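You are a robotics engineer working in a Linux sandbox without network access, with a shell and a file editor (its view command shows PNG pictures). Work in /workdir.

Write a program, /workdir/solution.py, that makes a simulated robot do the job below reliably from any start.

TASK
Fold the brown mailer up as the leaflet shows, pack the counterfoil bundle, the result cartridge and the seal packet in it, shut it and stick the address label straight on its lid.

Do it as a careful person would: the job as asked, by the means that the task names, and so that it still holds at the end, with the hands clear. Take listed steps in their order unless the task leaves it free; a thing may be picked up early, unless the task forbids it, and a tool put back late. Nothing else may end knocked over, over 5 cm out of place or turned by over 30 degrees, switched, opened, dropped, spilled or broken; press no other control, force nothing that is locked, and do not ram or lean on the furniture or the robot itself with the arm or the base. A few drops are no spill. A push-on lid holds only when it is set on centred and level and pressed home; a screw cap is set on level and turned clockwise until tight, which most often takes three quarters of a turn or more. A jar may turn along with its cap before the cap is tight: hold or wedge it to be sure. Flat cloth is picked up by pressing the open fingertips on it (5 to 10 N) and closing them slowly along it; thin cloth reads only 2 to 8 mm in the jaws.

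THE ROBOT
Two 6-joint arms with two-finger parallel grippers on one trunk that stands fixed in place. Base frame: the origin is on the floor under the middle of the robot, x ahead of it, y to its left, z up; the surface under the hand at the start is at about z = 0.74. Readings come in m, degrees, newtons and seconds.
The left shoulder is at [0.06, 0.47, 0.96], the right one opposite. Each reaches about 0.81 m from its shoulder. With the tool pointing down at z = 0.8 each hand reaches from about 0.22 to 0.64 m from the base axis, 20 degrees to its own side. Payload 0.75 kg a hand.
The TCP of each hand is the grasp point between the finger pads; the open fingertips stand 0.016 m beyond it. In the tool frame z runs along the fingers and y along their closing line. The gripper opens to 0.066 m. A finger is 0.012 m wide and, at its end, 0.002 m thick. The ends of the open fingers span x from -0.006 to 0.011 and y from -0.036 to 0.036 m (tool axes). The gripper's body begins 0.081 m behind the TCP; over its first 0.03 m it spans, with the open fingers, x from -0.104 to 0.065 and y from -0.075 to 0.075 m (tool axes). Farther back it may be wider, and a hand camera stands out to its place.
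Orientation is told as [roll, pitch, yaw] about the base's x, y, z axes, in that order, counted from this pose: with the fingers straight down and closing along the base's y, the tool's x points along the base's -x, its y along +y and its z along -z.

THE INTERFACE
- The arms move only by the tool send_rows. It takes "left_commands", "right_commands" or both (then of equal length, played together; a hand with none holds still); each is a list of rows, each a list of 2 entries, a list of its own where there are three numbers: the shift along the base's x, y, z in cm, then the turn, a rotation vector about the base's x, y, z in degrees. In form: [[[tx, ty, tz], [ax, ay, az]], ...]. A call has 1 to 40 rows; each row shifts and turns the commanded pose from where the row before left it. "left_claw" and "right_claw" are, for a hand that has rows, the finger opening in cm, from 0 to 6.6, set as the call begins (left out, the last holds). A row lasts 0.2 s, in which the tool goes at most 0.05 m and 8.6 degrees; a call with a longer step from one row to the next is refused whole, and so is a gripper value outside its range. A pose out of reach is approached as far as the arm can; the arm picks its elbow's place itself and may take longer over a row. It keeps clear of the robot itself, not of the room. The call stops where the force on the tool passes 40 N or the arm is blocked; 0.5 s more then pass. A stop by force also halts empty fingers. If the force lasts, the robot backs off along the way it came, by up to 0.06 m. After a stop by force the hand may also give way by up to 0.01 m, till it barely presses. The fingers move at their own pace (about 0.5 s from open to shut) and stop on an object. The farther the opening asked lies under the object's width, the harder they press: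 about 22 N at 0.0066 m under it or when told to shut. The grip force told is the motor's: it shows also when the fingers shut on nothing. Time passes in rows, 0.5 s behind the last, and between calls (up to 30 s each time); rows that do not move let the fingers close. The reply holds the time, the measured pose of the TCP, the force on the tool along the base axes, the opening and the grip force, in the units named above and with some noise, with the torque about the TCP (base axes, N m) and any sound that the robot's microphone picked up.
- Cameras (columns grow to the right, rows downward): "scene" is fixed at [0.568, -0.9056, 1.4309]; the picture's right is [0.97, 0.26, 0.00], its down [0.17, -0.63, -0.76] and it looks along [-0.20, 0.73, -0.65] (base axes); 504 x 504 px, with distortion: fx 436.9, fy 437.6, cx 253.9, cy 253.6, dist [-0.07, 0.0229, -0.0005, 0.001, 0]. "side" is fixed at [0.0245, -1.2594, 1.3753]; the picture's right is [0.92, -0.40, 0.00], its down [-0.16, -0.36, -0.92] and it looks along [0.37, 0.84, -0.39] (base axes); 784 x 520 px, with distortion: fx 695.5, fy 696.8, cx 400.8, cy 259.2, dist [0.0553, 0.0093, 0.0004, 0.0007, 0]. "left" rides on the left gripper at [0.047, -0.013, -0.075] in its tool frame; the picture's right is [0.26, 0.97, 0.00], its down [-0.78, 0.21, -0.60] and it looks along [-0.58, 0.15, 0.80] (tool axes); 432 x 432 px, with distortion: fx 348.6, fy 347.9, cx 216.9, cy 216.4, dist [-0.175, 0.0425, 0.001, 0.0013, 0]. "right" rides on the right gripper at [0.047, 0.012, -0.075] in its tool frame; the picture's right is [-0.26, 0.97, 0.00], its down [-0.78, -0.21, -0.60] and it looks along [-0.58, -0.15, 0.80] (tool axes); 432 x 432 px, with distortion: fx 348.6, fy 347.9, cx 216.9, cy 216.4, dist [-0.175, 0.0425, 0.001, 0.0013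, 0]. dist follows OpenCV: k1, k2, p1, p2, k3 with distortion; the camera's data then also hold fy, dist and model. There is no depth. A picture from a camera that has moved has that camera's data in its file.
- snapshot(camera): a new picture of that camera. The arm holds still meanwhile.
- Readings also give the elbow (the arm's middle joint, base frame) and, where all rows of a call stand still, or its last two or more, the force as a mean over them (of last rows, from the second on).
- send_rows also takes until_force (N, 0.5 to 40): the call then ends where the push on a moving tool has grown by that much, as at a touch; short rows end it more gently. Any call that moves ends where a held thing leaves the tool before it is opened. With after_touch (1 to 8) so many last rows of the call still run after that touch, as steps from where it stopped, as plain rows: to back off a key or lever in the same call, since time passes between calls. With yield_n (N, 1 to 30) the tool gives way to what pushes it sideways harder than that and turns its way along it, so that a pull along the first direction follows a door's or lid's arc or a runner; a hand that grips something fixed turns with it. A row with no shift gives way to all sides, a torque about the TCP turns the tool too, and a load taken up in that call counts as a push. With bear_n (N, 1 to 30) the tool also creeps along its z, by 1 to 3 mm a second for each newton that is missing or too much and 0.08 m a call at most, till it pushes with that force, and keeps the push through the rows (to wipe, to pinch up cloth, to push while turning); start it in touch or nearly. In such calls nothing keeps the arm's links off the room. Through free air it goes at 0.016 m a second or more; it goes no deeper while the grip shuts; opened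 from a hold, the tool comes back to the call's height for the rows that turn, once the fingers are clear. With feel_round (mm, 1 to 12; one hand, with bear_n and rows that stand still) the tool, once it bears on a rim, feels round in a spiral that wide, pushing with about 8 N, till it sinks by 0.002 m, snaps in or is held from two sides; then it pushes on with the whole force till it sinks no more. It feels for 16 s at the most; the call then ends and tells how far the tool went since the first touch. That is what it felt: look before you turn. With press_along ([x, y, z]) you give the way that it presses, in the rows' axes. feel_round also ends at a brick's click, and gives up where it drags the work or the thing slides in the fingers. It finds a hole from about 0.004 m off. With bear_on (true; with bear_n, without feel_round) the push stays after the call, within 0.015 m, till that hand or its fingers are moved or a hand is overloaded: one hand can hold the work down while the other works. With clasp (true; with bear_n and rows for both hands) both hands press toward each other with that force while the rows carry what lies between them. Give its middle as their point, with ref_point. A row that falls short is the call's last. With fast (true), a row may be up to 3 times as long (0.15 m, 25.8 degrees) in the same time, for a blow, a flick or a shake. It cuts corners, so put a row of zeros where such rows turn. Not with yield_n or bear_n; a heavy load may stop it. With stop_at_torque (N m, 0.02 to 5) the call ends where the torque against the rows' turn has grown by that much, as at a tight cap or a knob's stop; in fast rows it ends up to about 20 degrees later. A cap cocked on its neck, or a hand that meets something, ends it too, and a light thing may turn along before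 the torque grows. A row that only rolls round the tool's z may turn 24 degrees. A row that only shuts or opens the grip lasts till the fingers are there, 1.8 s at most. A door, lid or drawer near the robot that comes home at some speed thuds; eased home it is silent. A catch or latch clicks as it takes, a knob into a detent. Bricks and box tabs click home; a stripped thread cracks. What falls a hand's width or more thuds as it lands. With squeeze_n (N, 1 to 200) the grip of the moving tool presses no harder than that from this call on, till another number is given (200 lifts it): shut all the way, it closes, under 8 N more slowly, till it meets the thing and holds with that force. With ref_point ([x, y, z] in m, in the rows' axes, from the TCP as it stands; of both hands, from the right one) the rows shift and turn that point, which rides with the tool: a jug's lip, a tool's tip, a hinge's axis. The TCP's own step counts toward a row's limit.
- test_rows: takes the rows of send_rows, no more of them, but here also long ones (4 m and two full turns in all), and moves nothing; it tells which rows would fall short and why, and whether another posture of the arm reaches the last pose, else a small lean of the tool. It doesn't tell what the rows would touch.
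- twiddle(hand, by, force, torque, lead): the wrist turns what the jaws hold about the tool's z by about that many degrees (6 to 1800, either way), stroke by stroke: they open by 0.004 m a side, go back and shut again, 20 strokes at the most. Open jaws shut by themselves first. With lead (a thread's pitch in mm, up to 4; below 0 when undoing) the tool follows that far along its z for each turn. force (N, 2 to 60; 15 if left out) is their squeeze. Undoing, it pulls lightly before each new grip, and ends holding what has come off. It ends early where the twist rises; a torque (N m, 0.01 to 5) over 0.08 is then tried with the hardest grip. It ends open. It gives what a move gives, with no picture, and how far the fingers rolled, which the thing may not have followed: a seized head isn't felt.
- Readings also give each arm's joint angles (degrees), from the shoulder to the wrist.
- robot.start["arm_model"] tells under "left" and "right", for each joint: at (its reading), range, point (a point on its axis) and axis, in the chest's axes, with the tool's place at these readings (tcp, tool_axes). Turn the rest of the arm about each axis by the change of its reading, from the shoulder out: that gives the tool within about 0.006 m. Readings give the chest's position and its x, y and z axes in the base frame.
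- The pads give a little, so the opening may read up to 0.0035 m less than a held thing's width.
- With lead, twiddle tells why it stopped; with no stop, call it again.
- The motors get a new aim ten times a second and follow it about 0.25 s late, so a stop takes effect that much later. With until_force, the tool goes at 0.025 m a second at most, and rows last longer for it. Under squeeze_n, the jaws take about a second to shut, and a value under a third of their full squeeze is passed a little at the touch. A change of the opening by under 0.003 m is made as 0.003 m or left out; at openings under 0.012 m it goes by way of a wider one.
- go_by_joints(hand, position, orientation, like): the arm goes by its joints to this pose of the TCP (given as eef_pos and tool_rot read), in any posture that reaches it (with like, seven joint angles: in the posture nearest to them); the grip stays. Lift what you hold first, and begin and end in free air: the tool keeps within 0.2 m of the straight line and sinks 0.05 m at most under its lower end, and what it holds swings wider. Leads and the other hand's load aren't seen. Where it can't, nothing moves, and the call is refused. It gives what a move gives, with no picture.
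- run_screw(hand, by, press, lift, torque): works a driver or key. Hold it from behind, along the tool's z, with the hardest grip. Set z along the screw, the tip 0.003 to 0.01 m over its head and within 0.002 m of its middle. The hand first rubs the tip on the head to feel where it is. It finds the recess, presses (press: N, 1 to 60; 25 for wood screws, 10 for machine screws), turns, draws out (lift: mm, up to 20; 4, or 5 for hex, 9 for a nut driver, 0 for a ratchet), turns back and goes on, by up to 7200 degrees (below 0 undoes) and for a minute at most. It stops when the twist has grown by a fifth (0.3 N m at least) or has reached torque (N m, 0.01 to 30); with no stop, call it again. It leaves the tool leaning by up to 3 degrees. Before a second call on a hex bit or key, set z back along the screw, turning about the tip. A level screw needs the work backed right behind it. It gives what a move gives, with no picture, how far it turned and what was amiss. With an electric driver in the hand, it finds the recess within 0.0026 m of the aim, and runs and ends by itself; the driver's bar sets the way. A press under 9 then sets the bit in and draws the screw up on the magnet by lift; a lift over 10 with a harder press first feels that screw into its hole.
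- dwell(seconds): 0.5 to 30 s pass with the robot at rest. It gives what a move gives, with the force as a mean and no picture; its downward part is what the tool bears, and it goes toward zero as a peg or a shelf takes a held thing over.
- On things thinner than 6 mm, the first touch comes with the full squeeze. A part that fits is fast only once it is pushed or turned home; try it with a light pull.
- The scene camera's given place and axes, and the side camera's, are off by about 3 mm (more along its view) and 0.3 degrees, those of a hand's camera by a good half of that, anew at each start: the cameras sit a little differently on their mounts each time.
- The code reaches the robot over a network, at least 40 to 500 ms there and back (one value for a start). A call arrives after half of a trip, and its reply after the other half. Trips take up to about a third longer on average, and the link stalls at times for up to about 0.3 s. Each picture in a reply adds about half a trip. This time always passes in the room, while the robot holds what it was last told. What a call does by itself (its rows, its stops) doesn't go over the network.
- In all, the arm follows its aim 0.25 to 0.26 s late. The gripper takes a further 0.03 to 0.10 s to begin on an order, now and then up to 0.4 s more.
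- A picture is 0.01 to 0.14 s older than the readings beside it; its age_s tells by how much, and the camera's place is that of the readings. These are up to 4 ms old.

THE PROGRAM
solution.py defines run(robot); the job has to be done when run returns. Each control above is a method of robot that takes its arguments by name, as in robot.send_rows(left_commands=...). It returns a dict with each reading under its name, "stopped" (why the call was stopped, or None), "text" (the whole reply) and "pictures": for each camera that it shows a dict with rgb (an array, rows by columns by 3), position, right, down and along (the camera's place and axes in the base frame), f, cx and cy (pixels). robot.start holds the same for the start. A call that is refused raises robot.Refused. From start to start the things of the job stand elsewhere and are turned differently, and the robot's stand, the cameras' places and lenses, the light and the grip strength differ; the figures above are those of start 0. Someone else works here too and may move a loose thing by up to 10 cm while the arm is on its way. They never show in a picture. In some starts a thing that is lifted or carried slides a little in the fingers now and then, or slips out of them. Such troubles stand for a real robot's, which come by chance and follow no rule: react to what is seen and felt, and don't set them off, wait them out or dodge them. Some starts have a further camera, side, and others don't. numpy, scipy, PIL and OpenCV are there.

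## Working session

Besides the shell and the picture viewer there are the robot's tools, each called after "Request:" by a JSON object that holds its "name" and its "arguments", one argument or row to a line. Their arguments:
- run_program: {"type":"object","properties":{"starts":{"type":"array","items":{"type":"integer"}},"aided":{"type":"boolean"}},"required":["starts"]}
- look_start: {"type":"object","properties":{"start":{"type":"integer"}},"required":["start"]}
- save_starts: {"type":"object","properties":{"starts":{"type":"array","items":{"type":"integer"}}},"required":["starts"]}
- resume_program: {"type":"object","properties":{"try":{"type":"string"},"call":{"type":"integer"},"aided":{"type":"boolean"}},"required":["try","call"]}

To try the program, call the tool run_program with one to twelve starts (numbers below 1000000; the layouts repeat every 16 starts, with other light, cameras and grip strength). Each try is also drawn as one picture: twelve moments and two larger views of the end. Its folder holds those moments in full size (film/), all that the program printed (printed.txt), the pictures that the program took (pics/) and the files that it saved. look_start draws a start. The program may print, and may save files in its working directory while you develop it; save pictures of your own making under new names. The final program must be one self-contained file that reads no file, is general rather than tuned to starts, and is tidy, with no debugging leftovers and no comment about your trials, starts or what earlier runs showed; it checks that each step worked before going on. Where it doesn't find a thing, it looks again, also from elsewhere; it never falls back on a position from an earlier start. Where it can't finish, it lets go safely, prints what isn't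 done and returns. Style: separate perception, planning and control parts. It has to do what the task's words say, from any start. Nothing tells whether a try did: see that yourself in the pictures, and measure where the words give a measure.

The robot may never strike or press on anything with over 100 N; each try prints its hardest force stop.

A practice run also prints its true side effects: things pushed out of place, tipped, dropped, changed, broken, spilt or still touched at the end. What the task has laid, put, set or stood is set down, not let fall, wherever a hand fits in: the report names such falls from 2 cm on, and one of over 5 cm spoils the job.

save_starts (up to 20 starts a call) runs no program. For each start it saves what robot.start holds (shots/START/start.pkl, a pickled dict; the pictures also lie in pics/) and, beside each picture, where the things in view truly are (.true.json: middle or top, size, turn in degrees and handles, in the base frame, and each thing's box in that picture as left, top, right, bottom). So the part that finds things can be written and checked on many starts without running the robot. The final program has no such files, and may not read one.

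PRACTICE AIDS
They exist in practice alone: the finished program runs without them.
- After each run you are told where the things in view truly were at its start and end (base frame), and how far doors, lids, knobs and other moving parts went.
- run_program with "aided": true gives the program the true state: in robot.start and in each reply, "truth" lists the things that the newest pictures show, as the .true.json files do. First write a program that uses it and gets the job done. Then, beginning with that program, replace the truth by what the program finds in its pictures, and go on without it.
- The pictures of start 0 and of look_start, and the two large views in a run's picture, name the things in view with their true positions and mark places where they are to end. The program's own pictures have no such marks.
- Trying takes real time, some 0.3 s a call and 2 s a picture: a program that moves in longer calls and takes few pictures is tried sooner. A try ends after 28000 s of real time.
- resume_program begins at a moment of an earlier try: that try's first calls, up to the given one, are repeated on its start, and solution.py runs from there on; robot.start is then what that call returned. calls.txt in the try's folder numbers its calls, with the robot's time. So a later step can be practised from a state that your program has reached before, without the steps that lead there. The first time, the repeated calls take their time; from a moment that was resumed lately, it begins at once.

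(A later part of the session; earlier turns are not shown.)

```bash
cd /workdir && W=200 ./st 084 fold_back | grep "seat_tab.* w[89] \|press_\|!!\|EXC\|SEE\|push\|ease\|==" | cut -c1-120 | head -45
```

```text
== fold_back at call 208
212  SEE ag0.92 err -0.9,1.7,-0.3 fw~88 lfe~89 lbe~91 low~28 lwt~4 rfe~89 rbe~91 row~29 rwt~4
229  SEE ag0.83 err -2.9,-0.1,-0.2 bw~78
233 push |L -86,30,50 e-1,-1,4 F1,1,14 w2 | bw=81
236 push |L -86,28,49 e-1,-3,2 F1,1,15 w2 | bw=84
240  SEE ag0.94 err -3.1,0.2,0.4 bw~85
241 push |L -86,24,47 e-1,-6,0 F3,1,14 w2 |
242 push |L -86,23,46 e-1,-7,-1 F1,1,15 w2 | bw=88
244 push |L -86,22,45 e0,-8,-2 F0,-1,15 w2 | bw=90
247  SEE ag0.91 err -2.8,0.7,0.4 bw~90
248 ease_back_w |L -86,25,47 e-1,-1,0 F-2,-1,-1 w2 | bw=86 box=0,373,2
250  SEE ag0.94 err -1.8,1.1,0.0 bw~86
== fold_right at call 250
264 seat_tab |R 85,-1,11 e2,3,1 F-7,5,0 w8 | riw=110 rwt=70 box=-4,371,0 t69.5 d6.6
267 seat_tab |R 85,-2,25 e2,1,2 F3,-3,12 w9 | riw=106 rwt=74 box=-2,370,0 t73.7 d6.6
268 seat_tab |R 85,-2,25 e2,1,2 F1,0,14 w9 | lbe=89 riw=100 rwt=80 t80.2 d6.6
   !! ['heard: click']
269 seat_tab |R 85,-2,25 e0,1,0 F-7,6,-2 w9 | t80.5 d6.6
273 press_home |R 82,-14,68 e-2,-3,0 F3,-2,19 w0 | riw=85 rwt=94
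== fold_left at call 274
276  SEE ag0.92 err -3.0,1.2,0.3 row~90 rwt~94 riw~86
284  SEE ag0.88 err 2.7,0.7,0.2 
298 seat_tab |L -84,-12,11 e-3,3,1 F5,5,-3 w8 | liw=111 lwt=69 box=-1,376,-1 t68.8 d6.5
299 seat_tab |R 85,22,46 e5,5,-2 F4,-2,10 w8 | t94.1 d6.5
302 seat_tab |L -86,-15,17 e-2,-3,-6 F0,0,4 w9 | liw=100 lwt=80 bw=89 t80.4 d6.4
   !! ['heard: click']
303 seat_tab |L -85,-15,15 e1,-3,-2 F4,1,8 w9 | t80.6 d6.4
307 press_home |L -84,-23,67 e0,-3,-1 F1,1,16 w0 | liw=88 lwt=91
== end at call 311
```

```bash
cd /workdir && ./build x4 && ./mockall 2>&1 | tail -20; wc src/*.py
```

```text
-- 2 EXC Failure('"stick label" did not work in 4 tries') [('f', 2318), ('address', 2207), ('insist', 1285)]
-- 8 EXC Failure('"stick label" did not work in 4 tries') [('f', 2318), ('address', 2207), ('insist', 1285)]
   142    539   4401 src/0_head.py
   125    793   5802 src/1_model.py
   266   1491  13028 src/2_see.py
   101    574   5319 src/3_track.py
   120    757   6463 src/3b_things.py
    78    503   3405 src/4_plan.py
   161   1071   8750 src/4b_bench.py
   239   1270  11419 src/5_control.py
   658   3595  31918 src/6_job.py
   115    528   5666 src/7_pack.py
   127    706   6585 src/8_label.py
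   104    286   3721 src/9_run.py
  2236  12113 106477 total
```

```bash
cd /workdir && cat mockall; cat src/8_label.py; cat src/9_run.py; python3 dev/mock.py 2 2>&1 | tail -30
```

```text
#!/bin/bash
cd /workdir; for k in 0 1; do (for n in $(seq $k 2 15); do python3 dev/mock.py $n ${1:-8} ${2:-0} 2>&1 | sed -E "s/^mock [0-9]+ calls [0-9]+ s \[[^]]*\]//" | grep . > tmp/mock_$n.txt; done) & done; wait; for n in $(seq 0 15); do [ -s tmp/mock_$n.txt ] && echo "-- $n $(cat tmp/mock_$n.txt | cut -c1-250)"; done


class Labeller(Worker):
    """Takes the label off its feeder and sticks it on the shut lid."""

    def see_label(self, guess):
        """The label's pose on the feeder, from two close looks; None if it is not there."""
        views = []
        for angles in ((0, 15, 10), (0, -20, 30), (-15, 0, 90), (0, -25, 170), (20, -20, 20), (0, 0, 60)):
            look = looking_at('right', guess.p, hand_axes('right', *angles), 230)
            if len(views) < 2 and self.rig.arms['right'].trouble([look]) < 1:
                self.travel('right', [look], FULL_OPENING)
                views.append(self.rig.view('right'))
        return fit_label(views, guess) if views else None

    def choose_pinch(self):
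        """The flattest and straightest pinch on the label (pitch, yaw) that there is room for."""
        costs = {(pitch, yaw): self.rig.arms['right'].trouble(peeling_path(self.label, pitch, yaw))
                 + (pitch / 25)**2 + abs(yaw) / 10
                 for pitch, yaw in product(range(25, 61, 5), range(-64, 65, 8))}
        pinches = sorted((pinch for pinch in costs if costs[pinch] < np.inf), key=costs.get)
        for pinch in pinches:
            path = peeling_path(self.label, *pinch)
            if pinch == pinches[0]:
                self.travel('right', path[:1], 26)
            if self.rig.allows('right', path):
                return pinch
        raise Failure('there is no room for a hand at the label')

    def laying_pitch(self, place, yaw):
        """The least pitch at which the right hand can lay the label on a box, or None."""
        for pitch in (18, 21, 24):
            path = [label_pinch(back, z, pitch + steeper, yaw).within(place * LABEL_SPOT)
                    for back, z, steeper in ((0, 7, 0), (24, 13, 0), (27, 24, 8))]
            if self.rig.arms['right'].trouble(path) < .1:
                return pitch
        return None

    def turn_box_for(self, yaw):
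        """Slides the shut box to where the label can be laid on it from this side."""
        places = [Pose.flat(*place) for place in product((-30, 0, 30), (385, 400), range(-50, 51, 10))]
        places = [place for place in places if self.laying_pitch(place, yaw) == 18]
        if places:
            self.stand_by('right')
            self.slide_to(min(places, key=lambda place: norm(place.p - self.place.p) + abs(place.yaw + .7 * yaw)), 15)

    def peel_label(self, pitch, yaw):
        path = peeling_path(self.label, pitch, yaw)
        self.travel('right', path[:3], 26)
        self.rig.move({'right': path[3]}, step=6, rest=1)
        self.rig.grip(['right'], 0, rest=2)
        self.rig.move({'right': path[4:]}, step=4)

    def lay_label(self, yaw):
        """Lays the pinched label on the lid, as the left camera sees it; False if none is held."""
        def holding(z, back=0, steeper=0):
            return label_pinch(back, z, pitch + steeper, yaw).within(spot)

        def presser(z, force=0):
            return Aim(z * Z, hand_axes('left', 25, 10, 0), -force * Z).within(far_end)

        far_end = LABEL_SPOT * Pose.flat(-yaw / 4, 20, yaw)
        self.locate(['left'])
        spot, pitch = LABEL_SPOT, self.laying_pitch(self.place, yaw) or 27
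        self.travel('right', [holding(115).within(self.place)])
        self.go('right', holding(48), step=15)
        for axes in (hand_axes('left', 11, 28, 0), far_end.R @ hand_axes('left', 5, 0, 60),
                     far_end.R @ hand_axes('left', 12, 0, 90)):
            self.go('left', looking_at('left', spot.p + 12 * Z, axes, 260), rest=2)
            hanging = self.rig.arms['right'].tips * label_pinch(0, 0, -5, yaw).inverse()
            if seen := fit_label([self.rig.view('left')], hanging):
                break
        else:
            return False
        spot = LABEL_SPOT * (seen.inverse() * hanging)
        self.go('right', [holding(45), holding(7)], step=4)
        self.go('left', [presser(85).shifted(-100 * far_end.R[:, 0]), presser(45), presser(7)], 6)
        self.go('left', presser(0, 7), step=3, rest=2)
        self.go('right', holding(10), 8, rest=1)
        self.go('right', [holding(11, 7), holding(13, 17), holding(24, 20, 8)], step=3)
        self.go('right', [holding(65, 22, 8), holding(75, 22, 8).shifted(150 * self.place.R[0])])
        self.go('left', self.way_off('left', 20 * Z))
        return True

    def press_label(self):
        hand = 'right' if self.place.outer(LABEL_SPOT.p)[0] > 0 else 'left'
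        self.stand_by(OTHER[hand])
        self.go(hand, [self.above(hand), Aim(50 * Z, hand_axes(hand, 0, -10, 0)).within(LABEL_SPOT)])
        for opening, y in product((14, 42), (28, 10, -10, -28)):
            spot = Aim((0, y, 0), hand_axes(hand, 0, -10, 0)).within(LABEL_SPOT)
            self.go(hand, spot.shifted(10 * Z), opening)
            self.go(hand, [spot.shifted(3 * Z)] + [spot.shifted(ZERO, -9 * Z)] * 4 + [spot.shifted(10 * Z)], step=4)

    def label_on_lid(self):
        """The label's pose in the mailer's frame, or None if it does not lie flat on the lid."""
        self.stand_by('right')
        self.go('left', [self.above('left'), looking_at('left', LABEL_SPOT.p, hand_axes('left', 15, 20, 0), 220)],
                FULL_OPENING, rest=1)
        seen = fit_label([self.rig.view('left')], self.place * LABEL_SPOT)
        return seen and self.place.inverse() * seen

    def search_label(self, views):
        """The label's pose on its feeder, by these pictures or by more."""
        for x, y, spin in ((380, 450, 0), (330, 300, 60), (300, 550, 30), (450, 380, -20), (350, 430, 90)):
            look = looking_at('right', vec(x, y, 40), hand_axes('right', 0, 10, spin), 380)
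            if (guess := views and find_label(views)) and (label := self.see_label(guess)):
                return label
            if self.rig.arms['right'].trouble([look]) < np.inf:
                self.travel('right', [look], FULL_OPENING)
                views = views[-2:] + [self.rig.view('right')]
        raise Failure('the address label is not to be found')

    def stick_label(self):
        self.stand_by('left')
        self.label = self.see_label(self.label) or self.search_label([])
        pitch, yaw = self.choose_pinch()
        if not self.laying_pitch(self.place, yaw):
            self.turn_box_for(yaw)
        self.peel_label(pitch, yaw)
        return self.lay_label(yaw)

    def smooth_label(self):
        self.press_label()
        seen = self.label_on_lid()
        if seen and abs(seen.yaw) > 8:
            raise Failure(f'the label is stuck {abs(seen.yaw):.0f} degrees askew')
        return seen


class Job(Folder, Packer, Labeller):
    """The steps in their order, each tried again till it is seen to have worked."""

    def survey(self):
        """Calibrates the arms on the flat blank, finds everything and plans the bench."""
        self.place = WORK_PLACE
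        views = self.look_round(SURVEY_LOOKS + CALIBRATION_LOOKS) + [self.rig.view('scene')]
        blank = self.rig.calibration.see_blank(views)
        if not blank:
            return False
        self.place = blank
        self.things = {thing: find_thing(thing, views) for thing in THINGS}
        self.both(self.lookout)
        self.label = self.search_label(views[1:4:2] + views[-1:])
        covered = cells_within(blank.outer(at_height(BLANK, 0)),
                               *(self.search(thing).outer(footprint(thing, 12)) for thing in THINGS))
        self.plan = BenchPlan(bare_bench(views, covered), self.label, blank)
        return True

    def recalibrate(self):
        self.rig.calibration.see_blank(self.look_round(CALIBRATION_LOOKS))

    def make_room(self):
        for hand in SIDE:
            self.rig.anchor(hand)
        self.insist(self.survey)
        for thing in sorted(THINGS, key=lambda thing: -abs(self.things[thing].p[0])):
            if self.plan.in_the_way(thing, self.things[thing]):
                self.insist(self.park, thing, tries=6)

    def set_out(self):
        for stop in self.plan.route[:-1]:
            self.slide_to(stop, 20)
        self.slide_to(self.plan.front_place)
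        self.recalibrate()

    def fold_front(self):
        self.insist(self.raise_front)
        self.slide_to(self.plan.work_place)

    def fold_ears(self):
        for hand in SIDE:
            self.insist(self.fold_back_ear, hand)
        for hand in reversed(SIDE):
            self.insist(self.fold_front_ear, hand)
            self.insist(self.loosen_side, hand)

    def fold_back(self):
        self.insist(self.raise_back)

    def fold_right(self):
        self.fold_side('right')

    def fold_left(self):
        self.hold_wall('right')
        self.let_go('left')
        self.locate(['left'])
        self.fold_side('left')
        self.let_go('right')

    def pack_things(self):
        for thing in THINGS:
            self.insist(self.pack, thing, tries=7)

    def flaps(self):
        self.insist(self.fold_lid_flaps, self.nearer_hand)

    def shut(self):
        self.insist(self.tuck_in, self.nearer_hand)
        self.insist(self.press_lid, self.nearer_hand)

    def address(self):
        self.insist(self.stick_label, tries=4)
        self.insist(self.smooth_label, tries=2)

    def steps(self):
        return [(self.make_room, 'making room on the bench'),
                (self.set_out, 'laying out the blank'),
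                (self.fold_front, 'raising the front wall'),
                (self.fold_ears, 'turning the ears in'),
                (self.fold_back, 'raising the back wall'),
                (self.fold_right, 'rolling the right side in'),
                (self.fold_left, 'rolling the left side in'),
                (self.pack_things, 'packing the three things'),
                (self.flaps, 'folding the flaps of the lid'),
                (self.shut, 'shutting the lid'),
                (self.address, 'sticking on the address label')]


def run(robot):
    job = Job(robot)
    steps = job.steps()
    try:
        while steps:
            steps[0][0]()
            steps.pop(0)
        print('The mailer is folded, packed, shut and labelled.')
    except (Failure, robot.Refused) as trouble:
        print(f'Gave up because {trouble}. Not done:', ', '.join(name for _, name in steps))
    finally:
        with suppress(robot.Refused):
            job.withdraw()
mock 523 calls 994 s ['0,402,0', '0,372,0']
  hands send<raise_back 18 248 rail rail row 6
  hands send<seat_tab 11 331 rail rail row 3
  hands send<press_home 16 307 rail rail row 6
  hands send<hold_wall 16 312 rail rail row 1
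  hands send<let_go 19 315 rail rail row 1
  hands send<lay_label 16 498 cam f-0 row 2
```

```bash
cd /workdir && cat dev/mock.py
```

```text
"""mock.py LAYOUT [DQ key | random seed >= 100] [limit]: dry run; clearances of the commanded poses"""
import sys,os,pickle,json,glob,inspect
LAY,KEY,LIM=(list(map(int,sys.argv[1:]))+[3,3,20][len(sys.argv)-1:])[:3]
d='/workdir/tmp/mock%d'%((LAY+KEY)%2); os.makedirs(d,exist_ok=True); os.chdir(d); os.system('rm -f *')
exec(open('/workdir/solution.py').read())
rng=np.random.default_rng(KEY); DQ=pickle.load(open('/workdir/tmp/dq.pkl','rb')).get(KEY) or {h:(KEY>=100)*rng.uniform(-1,1,6)*vec(1.4,.6,.6,4.6,2.6,4.6) for h in SIDE}
def blocks(w):
    B={'rail':((-15,-75,-95),(20,75,-62)),'plate':((-30,-50,-95),(35,50,-81)),'cam':((42,-25,-87),(67,25,-63)),'dummy':((-110,-23,-138),(-72,23,-92)),'motor':((-72,-25,-135),(25,25,-95)),'wrist':((-35,-35,-230),(35,35,-135))}
    for k,z in enumerate((16,2,-12,-27,-42)):
        t=min(1,(16-z+7)/58); x0,x1,y=-1-25*t,9+19*t,2.5+23.5*t; z0=z-15 if k<4 else -62
        B['f+%d'%k]=((x0,w/2,z0),(x1,w/2+y,z)); B['f-%d'%k]=((x0,-w/2-y,z0),(x1,-w/2,z))
    return list(B),np.array(list(B.values()),float)
U=np.array([p for p in product(np.linspace(0,1,13),repeat=3) if sum(c in (0,1) for c in p)>=2])
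def apart(P,W):
    N,B={},{}; best=(99,'','')
    for h in SIDE: N[h],B[h]=blocks(W[h])
    for h in SIDE:
        o=OTHER[h]; Q=P[o].inner(P[h].outer(B[h][:,:1]+U*(B[h][:,1:]-B[h][:,:1])))[:,:,None]
        D=norm(np.maximum(0,np.maximum(B[o][:,0]-Q,Q-B[o][:,1]))); i,_,j=np.unravel_index(D.argmin(),D.shape)
        best=min(best,(D.min(),*((N[h][i],N[o][j]) if h=='left' else (N[o][j],N[h][i]))))
    return best
def who():
    f=inspect.currentframe().f_back; o=[]
    while f and len(o)<2:
        if f.f_code.co_name not in ('call','move','go','both','grip','send_rows','travel','note','go_by_joints','anchor','insist','f'): o.append(f.f_code.co_name)
        f=f.f_back
    return '<'.join(o)
WORST={}
def note(kind,v,*more):
    k=kind,who()
    if v<WORST.get(k,(1e9,))[0]: WORST[k]=(round(v),r.n+1,*more)
class Robot:
    class Refused(Exception): pass
    def __init__(s,n):
        s.start=pickle.load(open('/workdir/shots/%d/start.pkl'%n,'rb')); s.T=[t for f in glob.glob('/workdir/shots/%d/pics/*.true.json'%n) for t in json.load(open(f))['things']]
        s.start['truth']=s.T; s.t=0; s.n=0; s.c={}; s.w={h:66 for h in SIDE}
    def reply(s):
        r={k:v for k,v in s.start.items() if k!='pictures'}; s.t+=.8; s.n+=1; r.update(text='time click',stopped=None,time=s.t)
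        for h in SIDE:
            P=ROBOT.inverse()*tcp_pose(h,s.rig.arms[h].aim_q); r.update({h+'_eef_pos':P.p/1000,h+'_tool_rot':Rotation.from_matrix(P.R@TOOL_DOWN).as_euler('xyz',degrees=True),h+'_grip_width':s.w[h]/1000})
        return r
    def send_rows(s,**k):
        for h in SIDE: s.w[h]=max(k.get(h+'_claw',s.w[h]/10)*10,41 if k.get('squeeze_n')==GENTLE_GRIP else 5)
        n=max(len(k.get(h+'_commands',[])) for h in SIDE)
        for i in range(n):
            for h in SIDE:
                if h+'_commands' not in k: continue
                a,b=k[h+'_commands'][i]; assert norm(a)<=5 and norm(b)<=8.6,(a,b)
                q0=joint_angles(h,ROBOT*s.c[h]); s.c[h]=Pose(s.c[h].p+10*np.array(a),turn(b)@s.c[h].R); q=joint_angles(h,ROBOT*s.c[h])
                if q is None or q0 is None: note('COMMAND OUT OF REACH',0,h); continue
                if abs(q-q0).max()>25: note('fast joint',-abs(q-q0).max(),h,q0.round(),q.round())
                B=blocks(s.w[h])[1]; Q=tcp_pose(h,q).outer(B[:,:1]+U*(B[:,1:]-B[:,:1])); c=np.hypot(np.maximum(Q[...,1]-172,0),np.maximum(Q[...,2]-75,0)).min()
                if c<14: note('platform',c,h)
            if (i%2 or i==n-1) and norm(s.c['left'].p-s.c['right'].p)<260:
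                e=apart(s.c,s.w)
                if e[0]<LIM: note('hands',*e,'row',i+1)
                if os.environ.get('TRACE')==str(s.n+1): print(i+1,e)
        s.t+=.2*n
        return s.reply()
    def go_by_joints(s,hand,position,orientation,**k):
        s.c[hand]=Pose(1000*np.array(position),Rotation.from_euler('xyz',orientation,degrees=True).as_matrix()@TOOL_DOWN); return s.reply()
    def test_rows(s,right_commands):
        R=s.c['right'].R
        for a,b in right_commands: R=turn(b)@R
        return {'text':'short by' if LAY==7 and (ROBOT.R@R)[1,2]>.08 else 'ok'}
    def dwell(s,seconds): s.t+=seconds; return s.reply()
    def snapshot(s,camera): s.n+=1; return {'pictures':{camera:s.start['pictures'][camera]},'truth':s.T}
r=Robot(LAY); _init=Rig.__init__
def init(s,robot): r.rig=s; _init(s,robot); s.calibration.joints=DQ
Rig.__init__=init
TT={t['name']:true_pose(t) for t in r.T if 'yaw' in t and 'centre' in t}; AT={th:TT[th.name]*Pose.flat(0,0,90) for th in THINGS}
def see(s,v): s.sightings=[[]]; return TT['brown mailer']
Calibration.see_blank=see; _slide=Folder.slide_to
def slide(s,goal,*a):
    rise=s.rise; n=[0]
    def count():
        rise(); n[0]+=1
        if n[0]==2: s.place=goal
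    s.rise=count; _slide(s,goal,*a); del s.rise
Folder.slide_to=slide
def near(s):
    s.agreement=1
    if 'front wall' in s.names and s.angles['front wall']<10: s.angles['front wall']+=5
    return s
MailerFit.near=near
find_thing=lambda th,*a:AT[th]; slide_in_grip=lambda *a:0; fit_label=lambda v,p:p; find_label=lambda v:TT['address label']*Pose(75*Z)
bare_bench=lambda v,c:(MAP[...,1]>235)&((MAP[...,1]<700)|(MAP[...,0]<0))&(MAP[...,0]>min(-320,min(p.p[0] for p in AT.values())-60))
_put=Packer.put_down; _in=Packer.lies_in_box
def put(s,th,c): _put(s,th,c); AT[th]=c.goal
Packer.put_down=put; Packer.lies_in_box=lambda s,t:_in(s,t) or 1
run(r); print('mock',r.n,'calls',round(r.t),'s',os.popen('grep -e EXC -e ^shift log.txt | sed s/.*route//').read().strip())
for k,v in WORST.items(): print(' ',*k,*v)
```

```bash
cd /workdir && python3 dev/mock.py 2 8 0 2>&1 | tail -30; tail -30 tmp/mock0/log.txt | cut -c1-200; cat src/5_control.py
```

```text
mock 613 calls 1166 s ['0,402,0', '0,372,0']
EXC Failure('"stick label" did not work in 4 tries') [('f', 2318), ('address', 2207), ('insist', 1285)]
580 travel |R 114,23,130 e0,0,0 F0,0,0 w19 | 
581 withdraw |L -405,134,148 e0,0,0 F0,0,-1 w66 | 
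583 withdraw |R 114,23,130 e0,0,0 F0,0,0 w19 | 
585 travel |R 265,75,189 e0,0,0 F0,0,0 w66 | 
587 travel |R 300,27,132 e0,0,0 F0,0,0 w66 | 
589 travel |R 296,95,184 e0,0,0 F0,0,0 w26 | 
590 travel |R 295,97,185 e0,0,0 F0,0,0 w26 | 
592 travel |R 295,97,185 e0,0,0 F0,0,0 w26 | 
593 travel |R 305,88,115 e0,0,0 F0,0,0 w26 | 
594 travel |R 297,96,76 e0,0,0 F0,0,0 w26 | 
595 peel_label |R 277,113,75 e0,0,0 F0,0,0 w26 | 
596 peel_label |R 277,113,75 e0,0,0 F0,0,0 w5 | 
597 peel_label |R 284,89,185 e0,0,0 F0,0,0 w5 | 
598 locate |L -396,132,130 e0,0,0 F0,0,-1 w66 | 
599  SEE ag1.00 err -136.4,100.0,-37.0 
600 travel |R 83,106,200 e0,0,0 F0,0,0 w5 | 
601 travel |R -135,65,182 e0,0,0 F0,0,0 w5 | 
602 lay_label |R -135,65,115 e0,0,0 F0,0,0 w5 | 
   !! Stopped ('the left hand cannot reach [ -4. 355. 236.]',) ['plan', '<genexpr>', 'rows_needed', 'way_to', 'reach']
603 withdraw |L -396,132,130 e0,0,0 F0,0,-1 w66 | 
604 withdraw |R -135,65,115 e0,0,0 F0,0,0 w19 | 
605 withdraw |L -405,134,148 e0,0,0 F0,0,-1 w66 | 
606 withdraw |R -143,-21,143 e0,0,0 F0,0,0 w19 | 
607 withdraw |L -405,134,148 e0,0,0 F0,0,-1 w66 | 
609 withdraw |R -143,-21,143 e0,0,0 F0,0,0 w19 | 
611 travel |R -143,-21,143 e0,0,0 F0,0,0 w19 | 
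612 travel |R 114,23,130 e0,0,0 F0,0,0 w19 | 
613 withdraw |L -405,134,148 e0,0,0 F0,0,-1 w66 | 
615 withdraw |R 114,23,130 e0,0,0 F0,0,0 w19 | 
EXC Failure('"stick label" did not work in 4 tries') [('f', 2318), ('address', 2207), ('insist', 1285)]
# --------------------------------------------------------------------------------------------
# Control: moving the fingertips along paths, with pushes
# --------------------------------------------------------------------------------------------

JOINT_STIFFNESS = np.radians(vec(150, 275, 227, 60, 116, 60)) * 1000    # N mm a degree
TOOL_DOWN = np.diag([-1., 1, -1])
ROW_LIMITS = vec(4.9, 8.5)                  # cm and degrees
PUSH_PER_ROW = 4


class Stopped(Failure):
    """A move could not be made to its end."""


def sag_and_friction(q):
    """By how much the joints give under the arm's weight, and by how much they trail."""
    reach = (UPPER_ARM * cos_sin(q[1] + UPPER_CRANK)[1] + FOREARM * cos_sin(q[1] + q[2])[1]) / 1000
    return vec(0, 2.65 * reach, .2, 0, .1, 0), vec(.15, .13 + 1.6 * reach, .39, .27, .2, .15)


def swing(a, b):
    """The shortest turn that takes the fingers' direction from one pose to another."""
    axis = np.cross(a.R[:, 2], b.R[:, 2])
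    return unit(axis) * angle_of(a.R[:, 2] @ b.R[:, 2], norm(axis))


class Arm:
    """One arm's readings, its aim, and the command that makes its soft joints meet that aim."""

    def __init__(self, hand, calibration, reply):
        self.hand, self.calibration, self.shut = hand, calibration, False
        self.read(reply)
        self.forget_aim()

    def read(self, reply):
        def reading(name):
            return np.array(reply[f'{self.hand}_{name}'], float)

        axes = Rotation.from_euler('xyz', reading('tool_rot'), degrees=True).as_matrix() @ TOOL_DOWN
        q = joint_angles(self.hand, ROBOT * Pose(1000 * reading('eef_pos'), axes))
        self.q = np.delete(reading('joint angles'), 2) if q is None else q
        self.force = ROBOT.R @ reading('contact_force')
        self.opening = 1000 * reading('grip_width')

    def tips_at(self, q, push=ZERO):
        tips = self.calibration.tcp(self.hand, q) * TIPS
        return Aim(tips.p, tips.R, push)

    @property
    def tips(self):
        return self.tips_at(self.q)

    def forget_aim(self):
        self.command = ROBOT.inverse() * tcp_pose(self.hand, self.q - sag_and_friction(self.q)[0])
        self.aim_q, self.push, self.moving = self.q, ZERO, np.zeros(6)

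    @property
    def aim(self):
        return self.tips_at(self.aim_q, self.push)

    def posture(self, tips):
        """The joint readings with the fingertips at a pose, or None where they can't be."""
        q = joint_angles(self.hand,
                         self.calibration.feet[self.hand].inverse() * tips * TIPS.inverse())
        if q is not None:
            q = q - self.calibration.joints[self.hand]
            if q[2] > 22 and 6 < q[4] < 122 and max(abs(q[3]), abs(q[5])) < 173:
                return q
        return None

    def reach(self, tips):
        q = self.posture(tips)
        if q is None:
            raise Stopped(f'the {self.hand} hand cannot reach {tips.p.round()}')
        return q

    def way_to(self, goal):
        """The shift, swing and roll from the aim to a goal; the roll suits the last joint."""
        start = self.aim
        tilt = swing(start, goal)
        roll = turn_vector((turn(tilt) @ start.R).T @ goal.R)[2]
        by_joint = SIDE[self.hand] * (self.reach(goal)[5] - self.aim_q[5])
        return goal.p - start.p, tilt, by_joint + wrapped(roll - by_joint)

    def rows_needed(self, goal, step, twist):
        shift, tilt, roll = self.way_to(goal)
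        return int(np.ceil(max(1, norm(shift) / step, np.hypot(norm(tilt), roll) / twist,
                               norm(goal.push - self.push) / PUSH_PER_ROW) - 1e-3))

    def aims_to(self, goal, count):
        start = self.aim
        shift, tilt, roll = self.way_to(goal)
        return [Aim(start.p + t * shift, turn(t * tilt) @ start.R @ turn(t * roll * Z),
                    start.push + t * (goal.push - start.push)) for t in np.arange(1, count + 1) / count]

    def way_by_joints(self, goal):
        """Aims on which the joints turn evenly, kept above the straight line."""
        aims = map(self.tips_at, np.linspace(self.aim_q, self.reach(goal), 11))
        heights = np.linspace(self.aim.p[2], goal.p[2], 11) + 25 * cos_sin(np.linspace(0, 180, 11))[1]
        return [self.lifted(aim, height) for aim, height in zip(aims, heights)][1:-1] + [goal]

    def lifted(self, aim, height):
        """An aim lifted to a height, and drawn toward the shoulder if the arm is too short."""
        aim = aim.shifted(max(0, height - aim.p[2]) * Z)
        out = stretch(self.hand, aim)
        return aim.shifted(-max(0, norm(out) + 2 - FULL_STRETCH) * unit(out * (1, 1, 0)))

    def trouble(self, path, obstacles=PLATFORM):
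        """How near a path comes to the joints' limits and to obstacles; infinite if it can't be."""
        if any(self.posture(aim) is None for aim in path):
            return np.inf
        arm, worst = copy(self), 0
        arm.aim_q = self.posture(path[0])
        for goal in path:
            for aim in arm.aims_to(goal, arm.rows_needed(goal, 30, 10)):
                q = arm.posture(aim)
                if q is None or q[4] < 9:
                    return np.inf
                gap = min(hand_clearance(aim, obstacles) + 4, hand_clearance(tcp_pose(self.hand, q) * TIPS, PLATFORM))
                if gap < 7:
                    return np.inf
                excess = np.r_[abs(q[2:] - (88, 0, 65, 0)) - (48, 150, 40, 150), 20 - gap]
                arm.aim_q, worst = q, max(worst, norm(np.maximum(excess, 0) / 15)**2)
        return worst

    def row(self, aim):
        q = self.reach(aim)
        self.moving = np.clip(self.moving + (q - self.aim_q) / .1, -1, 1)
        self.aim_q, self.push = q, aim.push
        tcp, points, axes = arm_chain(self.hand, q)
        strain = np.cross(axes, tcp.outer(TIPS.p) - points) @ aim.push / JOINT_STIFFNESS
        sag, friction = sag_and_friction(q)
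        wanted = ROBOT.inverse() * tcp_pose(self.hand, q - sag + friction * self.moving + strain)
        shift = np.round((wanted.p - self.command.p) / 10, 2)
        twist = np.round(turn_vector(wanted.R @ self.command.R.T), 1)
        self.command = Pose(self.command.p + 10 * shift, turn(twist) @ self.command.R)
        return shift, twist


class Rig:
    """Both arms and the cameras."""

    def __init__(self, robot):
        self.robot, self.calibration, self.clicked = robot, Calibration(), False
        self.arms = {hand: Arm(hand, self.calibration, robot.start) for hand in SIDE}

    def read(self, reply):
        self.clicked |= 'click' in reply['text']
        for arm in self.arms.values():
            arm.read(reply)

    def anchor(self, hand):
        """Gives a free arm a known command where it stands."""
        arm = self.arms[hand]
        q = arm.q
        command = ROBOT.inverse() * tcp_pose(hand, q - sag_and_friction(q)[0])
        position = np.round(command.p / 1000, 4)
        angles = Rotation.from_matrix(command.R @ TOOL_DOWN).as_euler('xyz', True).round(1)
        with suppress(self.robot.Refused):
            self.read(self.robot.go_by_joints(hand=hand, position=position.tolist(), orientation=angles.tolist(),
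                                              like=np.insert(q, 2, 0).round(1).tolist()))
            arm.forget_aim()
            axes = Rotation.from_euler('xyz', angles, degrees=True).as_matrix() @ TOOL_DOWN
            arm.aim_q, arm.command = q, Pose(1000 * position, axes)

    def plan(self, paths, step, twist):
        """The hands' aims for each row."""
        arms, steps = {hand: copy(self.arms[hand]) for hand in paths}, []
        for k in range(max(map(len, paths.values()))):
            goals = {hand: eased(hand, path[min(k, len(path) - 1)]) for hand, path in paths.items()}
            count = max(arms[hand].rows_needed(goal, step, twist) for hand, goal in goals.items())
            for aims in zip(*(arms[hand].aims_to(goal, count) for hand, goal in goals.items())):
                steps.append(dict(zip(paths, aims)))
                for hand, aim in steps[-1].items():
                    arms[hand].aim_q, arms[hand].push = arms[hand].reach(aim), aim.push
        return steps

    def send(self, steps, options):
        """Sends as many steps as one call takes. Gives those not done, and why the call stopped."""
        rows, origins = {hand: [] for hand in steps[0]}, []
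        for k, aims in enumerate(steps):
            if len(origins) > 37:
                break
            shifts = np.array([self.arms[hand].row(aim) for hand, aim in aims.items()])
            pieces = 1 + int((norm(shifts) // ROW_LIMITS).max())
            origins += [k] * pieces
            for hand, shift in zip(aims, shifts):
                rows[hand] += [(shift / pieces).tolist()] * pieces
        reply = self.robot.send_rows(**{f'{hand}_commands': rows[hand] for hand in rows}, **options)
        self.read(reply)
        stop = reply['stopped']
        if not stop and max(map(float, re.findall(r'short by ([\d.]+) m', reply['text'])), default=0) > .008:
            raise Stopped('a move fell short')
        row = re.search(r'row (\d+)', stop or '')
        return steps[origins[min(int(row[1]), len(origins)) - 1] if row else origins[-1] + 1:], stop

    def move(self, paths, opening=None, step=30, twist=7, rest=0, **options):
        """Takes hands through their aims together, at most step and twist to a row. Card that
        slides out of moving or open fingers stops the robot; then the move is taken up again."""
        steps = self.plan({hand: np.ravel(path) for hand, path in paths.items()}, step, twist)
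        steps += steps[-1:] * rest
        for hand in paths if opening is not None else ():
            options[f'{hand}_claw'], self.arms[hand].shut = float(opening) / 10, opening == 0
        harmless = [f'({hand} hand): the held thing left' for hand, arm in self.arms.items()
                    if f'{hand}_claw' in options or not arm.shut]
        stops = 0
        while steps:
            steps, stop = self.send(steps, options)
            options.pop('squeeze_n', None)
            if stop:
                stops += 1
                steps = [{hand: aims.get(hand, arm.aim) for hand, arm in self.arms.items()} for aims in steps]
                for arm in self.arms.values():
                    arm.forget_aim()
                if stops > 3 or not any(words in stop for words in harmless):
                    raise Stopped(stop)
                if steps:
                    steps[:1] = self.plan({hand: [aim] for hand, aim in steps[0].items()}, step, twist)

    def allows(self, hand, path):
        """Whether the robot finds a path clear of itself."""
        arm = copy(self.arms[hand])
        rows = [[part.tolist() for part in arm.row(aim)] for aim in path]
        return 'short by' not in self.robot.test_rows(**{f'{hand}_commands': rows})['text']

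    def grip(self, hands, opening, **options):
        self.move({hand: self.arms[hand].aim for hand in hands}, opening, **options)

    def wait(self, seconds):
        self.read(self.robot.dwell(seconds=seconds))

    def view(self, camera):
        picture = self.robot.snapshot(camera=camera)['pictures'][camera]
        view = View(camera, picture, self.arms[camera].q if camera in SIDE else None)
        view.pose = self.calibration.camera_pose(view)
        view.bench_tint = self.calibration.bench_tints.get(camera, view.bench_tint)
        return view
```

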